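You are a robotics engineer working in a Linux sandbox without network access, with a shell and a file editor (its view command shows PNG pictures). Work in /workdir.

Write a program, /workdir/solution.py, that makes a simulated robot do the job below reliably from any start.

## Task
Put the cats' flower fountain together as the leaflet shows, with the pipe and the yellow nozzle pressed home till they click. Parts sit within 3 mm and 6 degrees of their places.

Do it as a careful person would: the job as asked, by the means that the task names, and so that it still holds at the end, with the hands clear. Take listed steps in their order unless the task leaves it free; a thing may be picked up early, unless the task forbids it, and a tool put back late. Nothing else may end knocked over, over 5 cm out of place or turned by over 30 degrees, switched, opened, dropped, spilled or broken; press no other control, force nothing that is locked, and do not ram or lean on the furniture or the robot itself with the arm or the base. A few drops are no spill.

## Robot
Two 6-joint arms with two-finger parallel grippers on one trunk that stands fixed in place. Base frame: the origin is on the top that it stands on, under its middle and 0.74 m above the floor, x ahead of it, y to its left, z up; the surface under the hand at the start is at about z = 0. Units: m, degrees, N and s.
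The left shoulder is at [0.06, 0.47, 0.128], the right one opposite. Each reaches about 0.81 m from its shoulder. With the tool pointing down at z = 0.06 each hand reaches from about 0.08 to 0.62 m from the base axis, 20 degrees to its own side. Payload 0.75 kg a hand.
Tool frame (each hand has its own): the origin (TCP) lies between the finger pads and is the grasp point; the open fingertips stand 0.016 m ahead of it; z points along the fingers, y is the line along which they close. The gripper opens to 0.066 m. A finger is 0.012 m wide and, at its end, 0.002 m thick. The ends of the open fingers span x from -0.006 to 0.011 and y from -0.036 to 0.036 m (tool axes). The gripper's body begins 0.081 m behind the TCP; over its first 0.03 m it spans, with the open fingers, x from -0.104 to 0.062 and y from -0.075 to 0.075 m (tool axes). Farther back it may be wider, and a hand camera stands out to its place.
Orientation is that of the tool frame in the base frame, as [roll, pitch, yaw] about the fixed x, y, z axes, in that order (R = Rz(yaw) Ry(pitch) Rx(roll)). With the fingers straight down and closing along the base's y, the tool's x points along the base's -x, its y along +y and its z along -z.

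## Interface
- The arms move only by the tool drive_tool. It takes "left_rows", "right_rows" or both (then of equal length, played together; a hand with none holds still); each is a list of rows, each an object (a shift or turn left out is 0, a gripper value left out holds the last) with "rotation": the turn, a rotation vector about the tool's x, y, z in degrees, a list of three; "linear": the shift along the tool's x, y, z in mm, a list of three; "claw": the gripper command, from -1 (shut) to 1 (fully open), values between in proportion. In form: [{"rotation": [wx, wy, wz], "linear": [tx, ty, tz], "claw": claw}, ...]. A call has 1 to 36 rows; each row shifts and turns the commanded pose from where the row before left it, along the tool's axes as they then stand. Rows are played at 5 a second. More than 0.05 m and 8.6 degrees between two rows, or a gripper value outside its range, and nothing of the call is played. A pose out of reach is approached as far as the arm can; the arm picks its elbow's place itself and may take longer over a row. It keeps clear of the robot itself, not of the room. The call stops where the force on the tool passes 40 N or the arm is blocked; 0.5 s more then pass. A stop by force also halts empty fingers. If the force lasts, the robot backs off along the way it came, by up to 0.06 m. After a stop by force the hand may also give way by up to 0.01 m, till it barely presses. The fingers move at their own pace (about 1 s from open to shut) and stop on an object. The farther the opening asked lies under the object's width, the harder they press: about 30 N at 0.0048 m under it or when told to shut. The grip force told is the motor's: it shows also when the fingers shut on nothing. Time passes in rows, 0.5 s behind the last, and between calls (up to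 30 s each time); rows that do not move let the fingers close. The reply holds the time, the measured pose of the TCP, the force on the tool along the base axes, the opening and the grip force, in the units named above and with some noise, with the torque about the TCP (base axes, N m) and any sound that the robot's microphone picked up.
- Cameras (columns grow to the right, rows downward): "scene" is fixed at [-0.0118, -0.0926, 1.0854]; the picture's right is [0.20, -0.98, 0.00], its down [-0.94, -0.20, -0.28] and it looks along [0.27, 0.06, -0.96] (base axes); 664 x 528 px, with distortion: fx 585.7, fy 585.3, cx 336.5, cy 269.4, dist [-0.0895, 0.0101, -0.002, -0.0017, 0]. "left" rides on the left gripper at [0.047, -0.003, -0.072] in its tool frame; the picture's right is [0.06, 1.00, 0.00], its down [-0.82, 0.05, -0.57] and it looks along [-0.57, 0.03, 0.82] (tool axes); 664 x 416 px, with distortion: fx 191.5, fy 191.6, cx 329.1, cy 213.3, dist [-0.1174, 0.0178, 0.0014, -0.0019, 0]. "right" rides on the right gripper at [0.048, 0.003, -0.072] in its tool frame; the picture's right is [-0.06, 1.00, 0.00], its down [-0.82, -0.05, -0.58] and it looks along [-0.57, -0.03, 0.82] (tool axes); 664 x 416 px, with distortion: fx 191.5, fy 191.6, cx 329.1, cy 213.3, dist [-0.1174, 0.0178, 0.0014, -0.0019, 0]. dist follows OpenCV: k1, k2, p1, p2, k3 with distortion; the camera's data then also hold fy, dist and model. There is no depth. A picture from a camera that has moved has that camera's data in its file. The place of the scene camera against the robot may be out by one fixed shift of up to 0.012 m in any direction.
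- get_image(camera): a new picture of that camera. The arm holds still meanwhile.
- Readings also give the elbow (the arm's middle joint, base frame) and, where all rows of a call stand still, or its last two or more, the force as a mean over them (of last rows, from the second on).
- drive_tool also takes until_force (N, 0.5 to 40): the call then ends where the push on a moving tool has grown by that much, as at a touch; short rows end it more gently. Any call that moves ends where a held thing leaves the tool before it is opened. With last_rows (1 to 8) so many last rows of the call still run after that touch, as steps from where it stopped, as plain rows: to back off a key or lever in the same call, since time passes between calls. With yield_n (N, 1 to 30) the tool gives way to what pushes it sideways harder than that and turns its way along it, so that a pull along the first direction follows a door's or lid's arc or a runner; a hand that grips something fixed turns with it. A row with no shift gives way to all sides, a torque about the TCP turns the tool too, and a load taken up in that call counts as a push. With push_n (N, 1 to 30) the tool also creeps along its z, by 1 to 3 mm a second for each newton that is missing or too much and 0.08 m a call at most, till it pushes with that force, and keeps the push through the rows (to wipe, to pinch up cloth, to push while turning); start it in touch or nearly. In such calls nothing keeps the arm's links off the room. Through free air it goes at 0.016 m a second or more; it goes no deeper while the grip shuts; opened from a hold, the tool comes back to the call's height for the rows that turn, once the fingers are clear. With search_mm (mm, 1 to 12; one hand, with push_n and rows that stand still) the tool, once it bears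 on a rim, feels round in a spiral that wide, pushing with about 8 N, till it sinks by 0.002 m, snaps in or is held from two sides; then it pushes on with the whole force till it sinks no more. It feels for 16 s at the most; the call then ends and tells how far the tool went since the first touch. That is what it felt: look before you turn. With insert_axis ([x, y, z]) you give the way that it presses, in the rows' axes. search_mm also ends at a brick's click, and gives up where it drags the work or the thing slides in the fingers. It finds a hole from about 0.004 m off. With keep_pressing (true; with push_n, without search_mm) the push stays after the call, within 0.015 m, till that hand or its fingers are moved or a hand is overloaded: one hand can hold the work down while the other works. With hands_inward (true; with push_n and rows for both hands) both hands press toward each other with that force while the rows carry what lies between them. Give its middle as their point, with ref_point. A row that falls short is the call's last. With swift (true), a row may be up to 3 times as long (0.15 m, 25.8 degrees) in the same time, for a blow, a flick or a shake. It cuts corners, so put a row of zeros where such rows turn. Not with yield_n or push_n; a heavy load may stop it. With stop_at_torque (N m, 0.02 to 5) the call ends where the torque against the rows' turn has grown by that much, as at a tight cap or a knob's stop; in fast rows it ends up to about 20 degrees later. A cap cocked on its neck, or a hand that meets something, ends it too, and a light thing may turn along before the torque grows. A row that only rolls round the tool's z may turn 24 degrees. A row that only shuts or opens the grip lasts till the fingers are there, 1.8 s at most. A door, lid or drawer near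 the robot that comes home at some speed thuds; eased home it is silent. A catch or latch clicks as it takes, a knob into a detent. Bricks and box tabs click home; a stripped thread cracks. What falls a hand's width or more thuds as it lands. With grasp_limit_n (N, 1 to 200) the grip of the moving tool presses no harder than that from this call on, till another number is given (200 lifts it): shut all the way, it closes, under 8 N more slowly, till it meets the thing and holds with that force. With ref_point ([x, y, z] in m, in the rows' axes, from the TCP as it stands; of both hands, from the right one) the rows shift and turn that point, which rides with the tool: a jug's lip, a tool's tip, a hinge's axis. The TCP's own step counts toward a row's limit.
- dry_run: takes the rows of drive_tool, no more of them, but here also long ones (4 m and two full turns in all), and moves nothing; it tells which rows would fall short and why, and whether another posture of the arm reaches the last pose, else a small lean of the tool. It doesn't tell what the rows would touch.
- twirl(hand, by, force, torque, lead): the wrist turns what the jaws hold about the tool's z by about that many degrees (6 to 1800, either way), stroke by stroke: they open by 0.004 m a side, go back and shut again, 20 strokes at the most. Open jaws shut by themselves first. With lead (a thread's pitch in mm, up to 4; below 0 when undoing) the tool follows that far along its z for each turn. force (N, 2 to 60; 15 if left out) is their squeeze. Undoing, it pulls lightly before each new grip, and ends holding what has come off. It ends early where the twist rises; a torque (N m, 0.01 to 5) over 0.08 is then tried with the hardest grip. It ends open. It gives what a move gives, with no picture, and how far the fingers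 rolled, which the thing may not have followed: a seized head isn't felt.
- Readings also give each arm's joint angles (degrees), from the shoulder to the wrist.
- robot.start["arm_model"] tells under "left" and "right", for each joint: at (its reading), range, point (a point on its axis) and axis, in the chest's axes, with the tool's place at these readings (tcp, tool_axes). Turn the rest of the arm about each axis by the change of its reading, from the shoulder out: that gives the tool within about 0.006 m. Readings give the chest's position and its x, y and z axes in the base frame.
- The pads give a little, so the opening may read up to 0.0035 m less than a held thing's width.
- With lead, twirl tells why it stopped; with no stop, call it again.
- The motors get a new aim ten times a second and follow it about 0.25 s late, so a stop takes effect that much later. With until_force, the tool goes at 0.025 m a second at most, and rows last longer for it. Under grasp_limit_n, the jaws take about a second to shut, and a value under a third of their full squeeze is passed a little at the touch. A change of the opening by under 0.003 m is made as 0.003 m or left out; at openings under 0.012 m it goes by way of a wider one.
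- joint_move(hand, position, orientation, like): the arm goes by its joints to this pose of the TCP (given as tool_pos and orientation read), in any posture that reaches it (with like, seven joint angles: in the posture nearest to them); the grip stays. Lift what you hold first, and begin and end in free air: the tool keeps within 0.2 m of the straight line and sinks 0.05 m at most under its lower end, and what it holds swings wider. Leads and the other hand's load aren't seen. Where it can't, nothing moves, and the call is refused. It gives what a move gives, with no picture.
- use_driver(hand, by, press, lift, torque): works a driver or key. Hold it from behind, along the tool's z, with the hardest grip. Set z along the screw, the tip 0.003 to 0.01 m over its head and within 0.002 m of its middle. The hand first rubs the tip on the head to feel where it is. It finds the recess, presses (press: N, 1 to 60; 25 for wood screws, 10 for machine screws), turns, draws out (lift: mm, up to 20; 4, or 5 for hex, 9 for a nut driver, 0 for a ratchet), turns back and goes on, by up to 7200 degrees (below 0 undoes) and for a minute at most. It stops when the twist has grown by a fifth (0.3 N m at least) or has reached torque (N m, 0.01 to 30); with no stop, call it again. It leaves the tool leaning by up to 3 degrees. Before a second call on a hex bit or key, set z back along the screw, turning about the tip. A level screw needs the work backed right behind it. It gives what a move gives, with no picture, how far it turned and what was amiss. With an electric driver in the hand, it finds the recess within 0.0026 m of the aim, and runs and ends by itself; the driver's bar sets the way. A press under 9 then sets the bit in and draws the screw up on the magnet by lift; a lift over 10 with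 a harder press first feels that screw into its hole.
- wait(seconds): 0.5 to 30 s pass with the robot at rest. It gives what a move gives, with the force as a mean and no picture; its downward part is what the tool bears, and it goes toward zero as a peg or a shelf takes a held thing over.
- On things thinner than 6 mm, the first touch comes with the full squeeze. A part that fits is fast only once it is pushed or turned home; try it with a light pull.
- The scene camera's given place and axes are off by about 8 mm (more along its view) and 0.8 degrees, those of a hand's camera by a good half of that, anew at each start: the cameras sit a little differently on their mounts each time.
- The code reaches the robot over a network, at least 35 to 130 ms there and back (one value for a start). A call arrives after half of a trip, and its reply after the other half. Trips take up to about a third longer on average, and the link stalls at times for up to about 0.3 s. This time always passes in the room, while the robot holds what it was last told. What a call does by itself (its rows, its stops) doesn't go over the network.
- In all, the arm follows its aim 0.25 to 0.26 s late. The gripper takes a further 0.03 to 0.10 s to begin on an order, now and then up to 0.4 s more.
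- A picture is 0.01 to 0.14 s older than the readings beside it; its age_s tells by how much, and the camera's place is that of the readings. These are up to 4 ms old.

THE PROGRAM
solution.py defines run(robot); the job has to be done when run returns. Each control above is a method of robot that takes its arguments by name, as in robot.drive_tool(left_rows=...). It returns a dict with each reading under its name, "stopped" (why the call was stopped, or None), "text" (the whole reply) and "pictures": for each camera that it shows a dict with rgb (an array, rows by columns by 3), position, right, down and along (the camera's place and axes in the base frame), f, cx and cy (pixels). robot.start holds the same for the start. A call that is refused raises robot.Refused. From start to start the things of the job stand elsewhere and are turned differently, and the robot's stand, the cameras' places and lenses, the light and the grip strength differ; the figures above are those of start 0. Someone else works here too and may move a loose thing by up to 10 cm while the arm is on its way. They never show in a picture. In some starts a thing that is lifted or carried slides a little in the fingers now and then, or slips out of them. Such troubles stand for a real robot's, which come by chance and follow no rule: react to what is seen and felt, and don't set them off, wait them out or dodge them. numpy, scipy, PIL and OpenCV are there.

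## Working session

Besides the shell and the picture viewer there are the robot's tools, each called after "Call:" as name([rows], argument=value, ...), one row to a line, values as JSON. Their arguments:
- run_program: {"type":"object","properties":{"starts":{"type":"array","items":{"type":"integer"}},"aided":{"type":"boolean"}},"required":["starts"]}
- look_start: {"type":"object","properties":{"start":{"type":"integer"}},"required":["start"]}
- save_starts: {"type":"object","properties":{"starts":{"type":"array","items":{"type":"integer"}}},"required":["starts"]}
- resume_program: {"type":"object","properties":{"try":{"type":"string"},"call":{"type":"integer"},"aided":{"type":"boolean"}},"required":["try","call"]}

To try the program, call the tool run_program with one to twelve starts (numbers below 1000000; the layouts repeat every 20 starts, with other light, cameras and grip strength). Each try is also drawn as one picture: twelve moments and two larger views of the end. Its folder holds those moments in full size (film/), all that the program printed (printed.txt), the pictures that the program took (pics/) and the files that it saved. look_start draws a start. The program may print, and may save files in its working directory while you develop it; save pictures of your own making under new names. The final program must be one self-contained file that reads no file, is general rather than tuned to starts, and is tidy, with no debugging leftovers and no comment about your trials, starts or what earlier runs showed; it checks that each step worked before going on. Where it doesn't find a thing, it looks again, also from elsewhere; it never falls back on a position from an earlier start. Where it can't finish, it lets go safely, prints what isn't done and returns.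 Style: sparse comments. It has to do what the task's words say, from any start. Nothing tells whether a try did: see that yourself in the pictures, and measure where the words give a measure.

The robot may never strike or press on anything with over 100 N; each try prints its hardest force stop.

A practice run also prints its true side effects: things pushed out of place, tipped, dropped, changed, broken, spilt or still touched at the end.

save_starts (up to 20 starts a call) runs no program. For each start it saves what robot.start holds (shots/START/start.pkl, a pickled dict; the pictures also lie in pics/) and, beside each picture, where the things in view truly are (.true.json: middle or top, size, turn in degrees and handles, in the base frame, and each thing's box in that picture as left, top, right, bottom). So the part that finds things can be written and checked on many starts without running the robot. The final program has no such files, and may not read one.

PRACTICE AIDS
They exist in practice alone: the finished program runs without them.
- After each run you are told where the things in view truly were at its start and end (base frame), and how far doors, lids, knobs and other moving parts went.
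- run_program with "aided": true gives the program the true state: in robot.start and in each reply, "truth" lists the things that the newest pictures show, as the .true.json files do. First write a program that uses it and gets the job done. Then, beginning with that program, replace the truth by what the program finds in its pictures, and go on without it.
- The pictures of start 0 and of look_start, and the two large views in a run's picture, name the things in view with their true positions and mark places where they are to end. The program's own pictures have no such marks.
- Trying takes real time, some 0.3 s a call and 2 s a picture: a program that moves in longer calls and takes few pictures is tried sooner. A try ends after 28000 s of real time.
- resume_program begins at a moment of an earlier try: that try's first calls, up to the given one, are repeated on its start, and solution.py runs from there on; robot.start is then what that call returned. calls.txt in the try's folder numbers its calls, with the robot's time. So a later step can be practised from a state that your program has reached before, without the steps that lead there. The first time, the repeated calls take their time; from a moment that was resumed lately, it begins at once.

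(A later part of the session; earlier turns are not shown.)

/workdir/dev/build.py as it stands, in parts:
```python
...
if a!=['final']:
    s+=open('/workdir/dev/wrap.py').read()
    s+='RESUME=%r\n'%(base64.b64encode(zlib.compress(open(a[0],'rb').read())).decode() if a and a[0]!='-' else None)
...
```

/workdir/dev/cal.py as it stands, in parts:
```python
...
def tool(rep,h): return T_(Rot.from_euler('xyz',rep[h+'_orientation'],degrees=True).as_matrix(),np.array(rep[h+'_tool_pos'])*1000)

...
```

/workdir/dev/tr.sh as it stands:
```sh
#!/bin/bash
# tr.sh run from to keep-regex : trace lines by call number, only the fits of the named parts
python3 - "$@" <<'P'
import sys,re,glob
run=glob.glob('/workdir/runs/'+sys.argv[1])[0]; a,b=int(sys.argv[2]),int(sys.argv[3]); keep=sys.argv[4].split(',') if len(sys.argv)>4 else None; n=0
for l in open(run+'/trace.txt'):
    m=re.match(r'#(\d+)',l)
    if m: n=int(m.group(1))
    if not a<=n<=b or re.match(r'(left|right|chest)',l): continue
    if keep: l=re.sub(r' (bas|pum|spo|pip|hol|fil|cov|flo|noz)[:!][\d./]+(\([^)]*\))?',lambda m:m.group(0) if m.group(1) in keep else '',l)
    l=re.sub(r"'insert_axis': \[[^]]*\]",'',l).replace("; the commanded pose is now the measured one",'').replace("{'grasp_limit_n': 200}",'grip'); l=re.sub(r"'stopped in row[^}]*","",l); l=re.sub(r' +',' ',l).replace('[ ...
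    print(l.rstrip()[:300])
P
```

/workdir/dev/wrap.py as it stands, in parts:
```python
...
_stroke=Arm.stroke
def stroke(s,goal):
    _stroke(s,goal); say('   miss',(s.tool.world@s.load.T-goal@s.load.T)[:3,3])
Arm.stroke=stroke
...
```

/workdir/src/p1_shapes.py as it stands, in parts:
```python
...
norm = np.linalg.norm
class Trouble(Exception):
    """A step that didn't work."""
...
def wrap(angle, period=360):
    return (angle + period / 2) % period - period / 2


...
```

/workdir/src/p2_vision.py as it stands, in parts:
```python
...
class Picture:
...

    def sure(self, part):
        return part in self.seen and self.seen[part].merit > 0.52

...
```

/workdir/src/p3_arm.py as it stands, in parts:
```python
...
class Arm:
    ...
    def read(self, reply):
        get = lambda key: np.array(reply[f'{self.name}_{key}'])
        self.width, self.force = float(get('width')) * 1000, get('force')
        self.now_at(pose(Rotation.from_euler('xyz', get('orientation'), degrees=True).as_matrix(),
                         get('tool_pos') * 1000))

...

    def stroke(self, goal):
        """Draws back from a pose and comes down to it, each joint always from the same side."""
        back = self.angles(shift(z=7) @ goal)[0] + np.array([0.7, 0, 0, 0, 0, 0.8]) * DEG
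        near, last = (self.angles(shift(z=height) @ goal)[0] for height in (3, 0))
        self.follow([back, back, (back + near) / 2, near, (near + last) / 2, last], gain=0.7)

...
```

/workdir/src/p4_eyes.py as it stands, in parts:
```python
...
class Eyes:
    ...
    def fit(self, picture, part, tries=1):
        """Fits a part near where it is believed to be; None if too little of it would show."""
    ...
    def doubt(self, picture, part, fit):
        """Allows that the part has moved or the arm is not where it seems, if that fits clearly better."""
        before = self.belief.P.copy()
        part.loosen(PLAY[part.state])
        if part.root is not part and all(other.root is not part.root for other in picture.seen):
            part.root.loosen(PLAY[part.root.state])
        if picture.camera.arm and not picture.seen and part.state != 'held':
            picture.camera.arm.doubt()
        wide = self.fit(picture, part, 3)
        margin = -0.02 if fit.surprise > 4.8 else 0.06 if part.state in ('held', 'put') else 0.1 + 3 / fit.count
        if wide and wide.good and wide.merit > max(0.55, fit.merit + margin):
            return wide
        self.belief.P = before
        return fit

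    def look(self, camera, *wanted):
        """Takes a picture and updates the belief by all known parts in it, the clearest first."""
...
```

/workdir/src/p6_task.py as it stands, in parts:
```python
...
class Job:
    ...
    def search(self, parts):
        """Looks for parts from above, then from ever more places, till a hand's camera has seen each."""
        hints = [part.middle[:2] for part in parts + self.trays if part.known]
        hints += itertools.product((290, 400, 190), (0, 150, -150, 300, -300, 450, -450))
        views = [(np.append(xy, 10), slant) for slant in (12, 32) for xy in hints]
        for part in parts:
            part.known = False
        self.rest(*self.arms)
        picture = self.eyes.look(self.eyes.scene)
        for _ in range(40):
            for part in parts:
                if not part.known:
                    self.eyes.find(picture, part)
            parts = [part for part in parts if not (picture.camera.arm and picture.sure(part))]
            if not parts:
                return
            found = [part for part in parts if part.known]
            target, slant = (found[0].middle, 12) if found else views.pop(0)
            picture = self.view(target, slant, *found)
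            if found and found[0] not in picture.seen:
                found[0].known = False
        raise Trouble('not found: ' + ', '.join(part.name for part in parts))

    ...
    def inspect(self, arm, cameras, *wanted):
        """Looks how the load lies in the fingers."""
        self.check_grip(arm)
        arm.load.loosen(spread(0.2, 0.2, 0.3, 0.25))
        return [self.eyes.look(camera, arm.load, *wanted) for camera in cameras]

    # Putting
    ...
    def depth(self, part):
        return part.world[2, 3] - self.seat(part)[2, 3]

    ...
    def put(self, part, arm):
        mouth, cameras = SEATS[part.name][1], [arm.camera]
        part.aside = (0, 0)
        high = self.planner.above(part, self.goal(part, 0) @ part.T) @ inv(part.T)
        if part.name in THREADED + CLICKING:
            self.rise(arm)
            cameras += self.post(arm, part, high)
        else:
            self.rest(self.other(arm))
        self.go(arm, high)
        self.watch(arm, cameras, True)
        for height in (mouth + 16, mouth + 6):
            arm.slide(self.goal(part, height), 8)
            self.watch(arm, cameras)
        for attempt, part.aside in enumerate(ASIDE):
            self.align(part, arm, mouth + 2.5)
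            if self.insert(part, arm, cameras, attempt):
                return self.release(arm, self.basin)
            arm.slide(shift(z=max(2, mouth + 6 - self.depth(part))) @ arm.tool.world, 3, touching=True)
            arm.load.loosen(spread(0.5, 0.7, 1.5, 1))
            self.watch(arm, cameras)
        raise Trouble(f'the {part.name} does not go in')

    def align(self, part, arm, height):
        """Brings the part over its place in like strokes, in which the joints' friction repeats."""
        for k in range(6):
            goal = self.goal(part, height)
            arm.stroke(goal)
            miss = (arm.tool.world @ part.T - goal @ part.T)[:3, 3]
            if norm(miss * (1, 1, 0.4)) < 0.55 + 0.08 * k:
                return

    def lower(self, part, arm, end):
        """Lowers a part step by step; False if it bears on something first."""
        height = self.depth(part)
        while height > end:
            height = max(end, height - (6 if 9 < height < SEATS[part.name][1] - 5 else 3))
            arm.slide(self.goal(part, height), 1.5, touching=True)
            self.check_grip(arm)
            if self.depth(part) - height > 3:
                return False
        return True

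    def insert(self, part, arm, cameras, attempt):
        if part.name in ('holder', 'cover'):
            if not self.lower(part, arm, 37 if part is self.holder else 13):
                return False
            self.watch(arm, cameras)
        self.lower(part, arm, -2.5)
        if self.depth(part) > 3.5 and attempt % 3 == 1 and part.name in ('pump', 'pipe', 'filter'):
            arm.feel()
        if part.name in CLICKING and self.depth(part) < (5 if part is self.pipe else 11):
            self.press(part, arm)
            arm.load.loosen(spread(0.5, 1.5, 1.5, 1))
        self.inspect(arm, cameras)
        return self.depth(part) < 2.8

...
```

View /tmp/a.png

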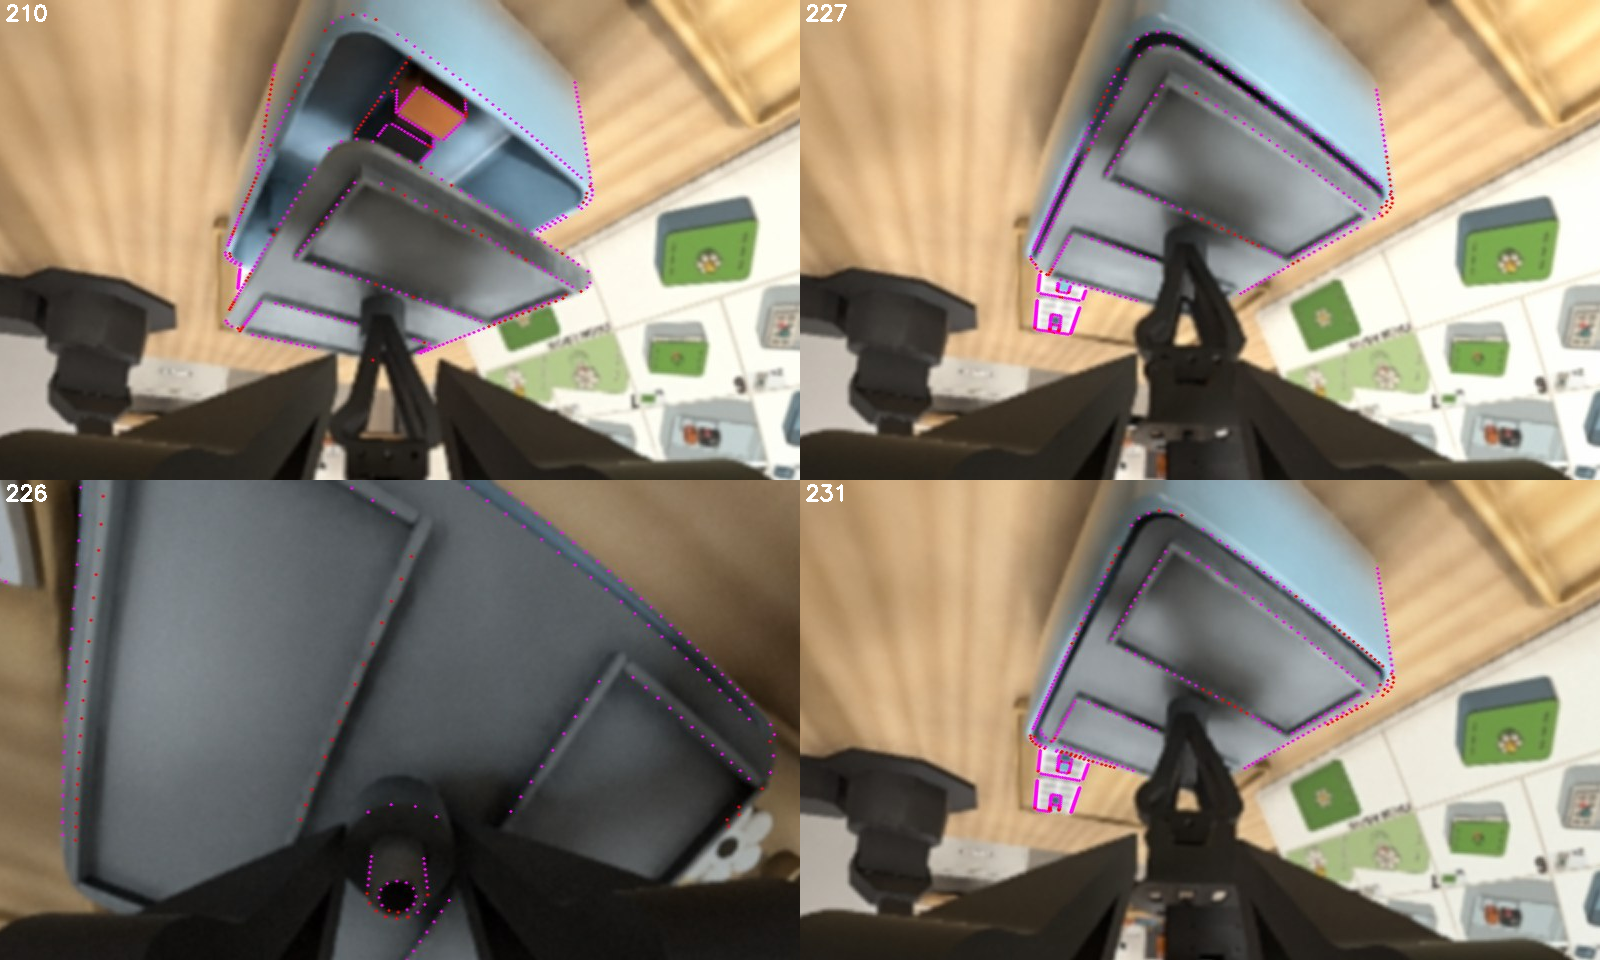

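```bash
cd /workdir/dev && export OMP_NUM_THREADS=1 && ./tr.sh 011_start111 40 134 pum,bas | grep -v '^== \(align\|plan\|insert ->\)' | cut -c1-170; python3 rel.py 011_111 40 134 pump 400
```

```text
#40 t78.6 l 14 [261.0 6.7 148.9] F [-4.9 14.5 -4.5] w33.0
#41 LEFT bas:0.62/159/2.1(12.6 -11.2 -0.6 y-0.4 t0/0) pum:0.76/106/1.2(13.6 -8.5 -0.5 y-0.8 t1/1)
#42 t81.9 l 12 [259.0 4.7 38.3] F [0.9 0.4 2.7] w33.0
#43 t84.1 l 8 [258.2 4.6 29.0] F [-0.6 1.4 6.2] w33.0
== release left None call 43
#44 t85.5 l 3 grip [258.0 4.6 26.9] F [0.2 -1.5 3.6] w48.2
#45 t87.4 l 7 [258.2 4.6 53.9] F [0.2 -0.5 -5.4] w48.2
#46 LEFT bas!0.67/182/4.8(12.6 -11.2 -0.6 y-0.4 t0/0) pum:0.79/137/1.1(13.5 -8.3 -1.4 y-1.1 t1/0)
#47 t89.8 l 7 [258.0 4.1 135.3] F [0.2 0.1 -5.2] w48.2
#48 LEFT bas:0.69/228/2.3(12.6 -11.1 -0.6 y-0.5 t0/0) pum:0.72/136/0.5(13.4 -8.2 -1.2 y-1.0 t1/0)
== advance -> False
== advance pump call 48
== fetch pump call 48
#49 t95.2 l 19 [258.7 447.3 237.8] F [0.2 -1.0 -4.8] w48.2
#50 t99.6 r 19 [253.4 12.4 147.4] F [-5.4 -14.0 -3.8] w66.0
#51 t101.1 r 3 grip [253.4 12.8 147.5] F [-2.0 -6.7 -0.4] w48.0
#52 RIGHT bas:0.69/203/1.5(12.7 -11.0 -0.6 y-0.5 t0/0) pum:0.94/138/1.6(13.4 -8.5 -1.1 y-1.0 t1/0)
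#53 t104.1 r 9 [258.0 6.5 74.1] F [-0.2 -0.1 3.0] w48.0
#54 RIGHT bas:0.83/151/3.3(12.8 -10.9 -0.6 y-0.5 t0/0) pum!0.00/138/0.0(106.4 -33.4 -1.2 y-2.9 t1/0)
#55 t106.8 r 6 [257.2 7.3 133.8] F [1.1 3.1 -4.0] w48.0
== TROUBLE in fetch the pump is not where it was
== TROUBLE in advance the pump is not where it was
== advance pump call 55
== search [pump] call 55
#56 t111.2 r 19 [269.0 -431.3 239.1] F [0.5 2.6 -4.1] w48.0
#57 SCENE bas:0.92/329/1.0(12.7 -10.8 -0.6 y-0.5 t0/0)
 find pump scene 0.80/154 ('[174.6 25.4 5.0]/-57', '(11.6 -7.6 4.5 y-0.4 t0/0)')
#58 t116.5 l 18 [163.4 27.4 151.0] F [-2.4 10.8 -3.1] w48.2
#59 LEFT bas:0.56/88/0.5(12.7 -10.8 -0.6 y-0.5 t0/0) pum:0.69/138/1.6(12.2 -7.6 2.1 y0.2 t0/0)
== fetch pump call 59
#60 t122.3 l 19 [261.0 445.8 235.6] F [-4.6 -0.6 -5.6] w48.2
#61 t128.3 r 27 [157.9 38.0 145.9] F [-3.4 -15.4 -4.1] w48.0
#62 t129.5 r 3 grip [157.9 38.1 146.0] F [-1.7 -13.8 -4.0] w48.0
#63 RIGHT pum:0.84/135/1.9(12.4 -7.8 0.6 y0.2 t0/0)
#64 t132.2 r 9 [162.3 35.3 75.6] F [-0.2 1.4 2.6] w48.0
#65 RIGHT pum:0.83/131/1.6(12.4 -7.8 -0.6 y0.0 t0/0)
#66 t134.0 r 5 [162.3 35.6 41.2] F [1.1 1.0 2.7] w48.0
#67 RIGHT pum:0.78/129/1.8(12.3 -7.8 -0.7 y-0.0 t0/0)
#68 t135.4 r 4 [162.3 35.4 28.1] F [0.5 1.7 3.3] w48.0
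#69 RIGHT pum:0.77/129/1.8(12.3 -7.8 -0.7 y-0.0 t0/0)
#70 t136.7 r 3 [162.3 35.9 28.1] F [0.9 -1.0 -3.1] w48.0
#71 RIGHT pum:0.73/129/1.3(12.2 -7.8 -0.8 y-0.1 t0/0)
#72 t138.9 r 3 grip [162.1 35.8 29.0] F [-0.4 -6.9 -0.4] w33.0
#73 t140.8 r 7 [162.1 36.0 48.9] F [1.3 1.0 -6.3] w33.0
#74 RIGHT pum:0.68/106/1.0(12.5 -7.6 -0.7 y-0.4 t0/1)
#75 t143.7 r 8 [160.2 36.4 151.8] F [0.9 -0.3 -4.9] w33.0
== put pump right call 75
#76 t151.8 r 36 [365.4 -102.0 157.7] F [-7.4 -7.5 -3.7] w33.0
#77 t153.5 r 6 [378.7 -112.8 157.7] F [-8.4 -8.0 -4.3] w33.0
#78 RIGHT bas:0.88/215/2.0(12.6 -10.8 -0.5 y-0.4 t0/0) pum:0.83/106/2.2(12.3 -11.6 -0.9 y-0.6 t1/1)
#79 t157.3 r 15 [379.0 -113.7 60.8] F [0.3 0.5 3.0] w33.0
#80 RIGHT bas:0.62/81/3.9(12.7 -10.8 -0.5 y-0.4 t0/0) pum:0.75/105/1.2(12.1 -11.4 -2.0 y-0.6 t0/0)
#81 t160.1 r 4 [379.7 -112.9 50.6] F [0.8 1.0 2.5] w33.0
#82 RIGHT bas:0.65/64/1.8*0.47(8.5 -12.0 -0.6 y-3.1 t0/0) pum:0.74/105/0.9(11.2 -11.5 -1.9 y-0.4 t0/0)
#83 t163.4 r 8 [372.2 -111.7 49.4] F [-1.6 1.2 7.4] w33.0
 miss [-3.3 2.3 1.7]
#84 t165.6 r 8 [372.8 -111.1 49.6] F [-0.7 5.1 9.1] w33.0
 miss [-2.6 3.1 1.9]
#85 t167.7 r 8 [373.9 -111.2 49.3] F [1.4 6.7 10.6] w33.0
 miss [-1.4 3.3 1.7]
#86 t169.9 r 8 [378.3 -114.6 47.8] F [-0.5 4.1 5.5] w33.0
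 miss [3.1 -0.3 0.2]
#87 t172.1 r 8 [375.7 -115.7 49.2] F [-0.3 3.9 11.5] w33.0
 miss [0.2 -1.8 1.6]
#88 t174.2 r 8 [376.1 -115.0 49.1] F [-0.9 1.6 12.5] w33.0
 miss [0.6 -0.8 1.5]
== insert pump right [right] 0 call 88
#89 t175.8 r 5 [377.6 -113.9 47.2] F [-0.9 -1.8 10.1] w33.0
#90 t177.5 r 6 [377.4 -113.6 46.5] F [1.2 1.7 13.7] w33.0
#91 RIGHT bas:0.72/61/1.2(8.5 -11.9 -0.6 y-2.8 t0/0) pum:0.69/91/1.3*0.52(11.9 -10.9 -1.9 y-0.5 t1/2)
#92 t179.8 r 5 [378.2 -113.7 49.0] F [-1.5 -2.9 -4.1] w33.0
#93 RIGHT bas:0.64/63/0.9(8.6 -11.8 -0.6 y-2.8 t0/0) pum:0.74/106/1.0(11.5 -11.5 -1.1 y-0.4 t2/3)
#94 t183.2 r 8 [377.4 -114.7 47.0] F [2.8 4.2 5.3] w33.0
 miss [2.4 -0.2 -4.3]
#95 t185.4 r 8 [374.6 -116.2 49.1] F [0.5 1.9 6.2] w33.0
 miss [-0.7 -2.0 -2.1]
#96 t187.6 r 8 [375.4 -115.4 49.6] F [0.0 1.8 3.2] w33.0
 miss [0.2 -1.1 -1.6]
#97 t189.7 r 8 [375.0 -115.5 50.6] F [0.5 1.3 2.4] w33.0
 miss [-0.1 -1.1 -0.6]
#98 t191.9 r 8 [375.1 -114.5 51.0] F [-0.7 0.7 3.1] w33.0
 miss [0.1 -0.1 -0.2]
== insert pump right [right] 1 call 98
#99 t193.4 r 5 [375.1 -114.0 48.7] F [1.5 2.8 7.1] w33.0
#100 t195.0 r 5 [375.3 -114.0 48.7] F [-0.8 -0.9 8.3] w33.0
#101 t207.5 r 5 feel [377.0 -115.5 47.2] F [2.2 3.3 0.3] w33.0 stopped in row 5 (right hand): it sank and bears again, or is held from two sides
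#102 RIGHT bas:0.60/62/1.7(8.4 -11.9 -0.6 y-2.9 t0/0) pum:0.75/90/0.8(12.1 -11.1 -1.8 y-0.7 t2/2)
#103 t209.3 r 5 [376.4 -115.2 53.4] F [-0.1 0.8 -6.5] w33.0
#104 RIGHT bas:0.59/69/1.8(8.5 -11.9 -0.6 y-2.9 t0/0) pum:0.76/106/0.7(12.4 -11.1 -1.1 y-0.6 t2/2)
#105 t212.5 r 8 [376.2 -115.6 51.7] F [0.5 0.8 3.2] w33.0
 miss [-0.1 -0.8 0.8]
#106 t214.7 r 8 [376.3 -115.6 51.6] F [0.1 1.2 3.2] w33.0
 miss [0.1 -0.9 0.7]
#107 t216.8 r 8 [376.3 -114.2 50.6] F [-1.1 2.0 2.5] w33.0
 miss [-0.0 0.6 -0.3]
== insert pump right [right] 2 call 107
#108 t218.4 r 5 [377.1 -115.4 47.9] F [2.8 -0.2 3.6] w33.0
#109 t219.9 r 5 [377.6 -114.5 46.6] F [1.1 1.4 4.7] w33.0
#110 t221.7 r 6 [377.6 -114.4 46.5] F [2.8 2.5 10.7] w33.0
#111 RIGHT bas:0.68/60/0.7(8.5 -11.9 -0.6 y-2.8 t1/0) pum:0.71/89/0.8(12.3 -11.3 -1.0 y0.2 t0/1)
#112 t224.0 r 5 [378.1 -114.5 52.6] F [-0.1 -0.8 -5.5] w33.0
#113 RIGHT bas:0.68/67/1.3(8.5 -11.9 -0.6 y-2.8 t1/0) pum:0.75/107/0.7(11.5 -11.4 -0.7 y0.3 t0/1)
#114 t227.0 r 8 [373.8 -115.5 50.7] F [0.3 1.1 3.0] w33.0
 miss [0.2 -0.7 0.3]
#115 t229.2 r 8 [373.5 -114.2 49.0] F [-3.5 -2.0 2.9] w33.0
 miss [-0.2 0.5 -1.4]
#116 t231.3 r 8 [374.3 -115.5 51.6] F [1.3 1.1 2.4] w33.0
 miss [0.5 -0.7 1.2]
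#117 t233.5 r 8 [373.5 -114.3 50.2] F [0.2 1.4 2.9] w33.0
 miss [-0.1 0.5 -0.2]
== insert pump right [right] 3 call 117
#118 t235.1 r 5 [373.3 -114.2 49.3] F [1.0 1.9 7.1] w33.0
#119 t236.8 r 6 [373.8 -113.7 49.1] F [1.4 2.2 10.8] w33.0
#120 RIGHT bas:0.68/60/1.4(8.5 -11.9 -0.6 y-2.8 t1/0) pum:0.71/107/1.3(11.5 -10.9 -1.6 y0.2 t0/1)
#121 t238.9 r 4 [374.3 -114.0 51.5] F [1.3 -0.4 -5.7] w33.0
#122 RIGHT bas:0.67/65/1.5(8.4 -11.9 -0.6 y-2.9 t1/0) pum:0.75/107/0.3(11.8 -10.8 -0.8 y0.3 t0/1)
#123 t241.9 r 8 [372.9 -114.4 49.2] F [-5.3 -4.8 2.2] w33.0
 miss [-2.1 -1.1 -1.5]
#124 t244.1 r 8 [376.3 -112.9 51.5] F [0.3 1.5 3.2] w33.0
 miss [1.7 0.7 0.8]
#125 t246.2 r 8 [374.2 -113.4 51.2] F [0.2 1.0 2.1] w33.0
 miss [-0.6 0.2 0.5]
== insert pump right [right] 4 call 125
#126 t247.8 r 5 [374.6 -113.3 48.9] F [-3.0 -4.1 2.7] w33.0
#127 t249.4 r 5 [375.5 -112.9 48.7] F [-1.3 1.0 7.5] w33.0
#128 t264.8 r 5 feel [377.7 -113.2 39.8] F [3.1 2.6 1.8] w33.0 stopped in row 5 (right hand): it sank and bears again, or is held from two sides
#129 RIGHT bas:0.71/58/0.7(8.4 -11.9 -0.6 y-2.8 t1/0) pum:0.70/82/1.1(12.4 -11.2 -1.8 y-0.7 t1/3)
== release right basin call 129
#130 t266.8 r 3 grip [378.2 -112.7 39.8] F [2.2 3.2 0.6] w48.2
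#131 t268.8 r 7 [378.6 -112.4 67.9] F [1.5 0.5 -4.2] w48.2
#132 RIGHT bas:0.51/115/2.0(8.6 -12.0 -0.6 y-2.7 t1/0) pum:0.75/109/1.6(12.3 -10.6 -2.1 y-0.1 t0/0)
#133 t270.9 r 6 [378.8 -112.1 138.0] F [0.7 0.1 -5.3] w48.2
#134 RIGHT bas!0.69/194/10.0(8.7 -12.0 -0.6 y-2.7 t1/0) pum:0.81/105/0.4(12.3 -10.6 -2.2 y-0.1 t1/0)
== seated pump [pic,pic] call 134
== seated -> True
== advance -> True
== advance sponge call 134
== fetch sponge call 134
43  pum(139.9 107.2 z120-162 y26 t1);48  pum(137.1 110.5 z0-41 y26 t0);56  pum(170.2 200.9 z0-41 y28 t0);76  pum(170.2 200.9 z20-62 y28 t1);80  pum(9.0 -0.8 z128-170 y0 t1);82  pum(8.0 -0.7 z31-73 y0 t0);84  pum(8.9 -1.8 z21-62 y0 t0);93  pum(8.1 0.3 z13-55 y-2 t2);95  pum(8.0 -0.7 z15-58 y-2 t3);104  pum(7.1 0.4 z14-56 y-2 t2);106  pum(7.1 1.4 z20-62 y-2 t2);113  pum(8.1 0.3 z14-55 y-3 t1);115  pum(8.0 -0.7 z19-61 y-3 t1);122  pum(8.3 3.3 z16-57 y-3 t1);124  pum(8.3 3.3 z18-60 y-3 t1);131  pum(9.1 0.2 z6-49 y-1 t3);134  pum(8.1 0.3 z6-47 y-1 t0);
```

```bash
cd /workdir && python3 - <<'P'
import re
def sub(f,a,b):
    s=open(f).read(); assert s.count(a)==1,(f,a,s.count(a)); open(f,'w').write(s.replace(a,b))
sub('src/p4_eyes.py',"0.1 + 3 / fit.count","0.15 + 8 / (fit.count + 1)")
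sub('src/p3_arm.py',"def stroke(self, goal):","def stroke(self, goal, gain):")
sub('src/p3_arm.py',"(near + last) / 2, last], gain=0.7)","(near + last) / 2, last], gain=gain)")
sub('src/p6_task.py',"""        for k in range(6):
            goal = self.goal(part, height)
            arm.stroke(goal)
            miss = (arm.tool.world @ part.T - goal @ part.T)[:3, 3]
            if norm(miss * (1, 1, 0.4)) < 0.55 + 0.08 * k:
                return
""","""        goal = self.goal(part, height)
        for k in range(5):
            arm.stroke(goal, 1 / (k + 1.5))
            miss = (arm.tool.world @ part.T - goal @ part.T)[:3, 3]
            if norm(miss * (1, 1, 0.15)) < 0.6 + 0.15 * k:
                return
""")
sub('src/p6_task.py',"self.align(part, arm, mouth + 2.5)","self.align(part, arm, mouth + 3.5)")
sub('src/p6_task.py',"""            if self.depth(part) - height > 3:
""","""            if self.depth(part) - height > (3 if arm.force[2] > 7 else 6.5):
""")
sub('src/p6_task.py',"self.lower(part, arm, -2.5)","self.lower(part, arm, -5)")
sub('src/p6_task.py',"""        return [self.eyes.look(camera, arm.load, *wanted) for camera in cameras]
""","""        pictures = []
        for camera in cameras:
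            clear = any(picture.sure(arm.load, 0.68) for picture in pictures)
            pictures.append(self.eyes.look(camera, *wanted, *([] if clear else [arm.load])))
        return pictures
""")
sub('src/p2_vision.py',"""    def sure(self, part):
        return part in self.seen and self.seen[part].merit > 0.52""","""    def sure(self, part, merit=0.52):
        return part in self.seen and self.seen[part].merit > merit""")
sub('src/p6_task.py',"""        for _ in range(40):
            for part in parts:""","""        for _ in range(12):
            for part in parts:""")
sub('src/p6_task.py',"""        raise Trouble('not found: '""","""        raise RuntimeError('not found: '""")
sub('dev/wrap.py',"""def stroke(s,goal):
    _stroke(s,goal);""","""def stroke(s,goal,*a):
    _stroke(s,goal,*a);""")
P
python3 dev/build.py - && echo ok
```

```text
ok
```

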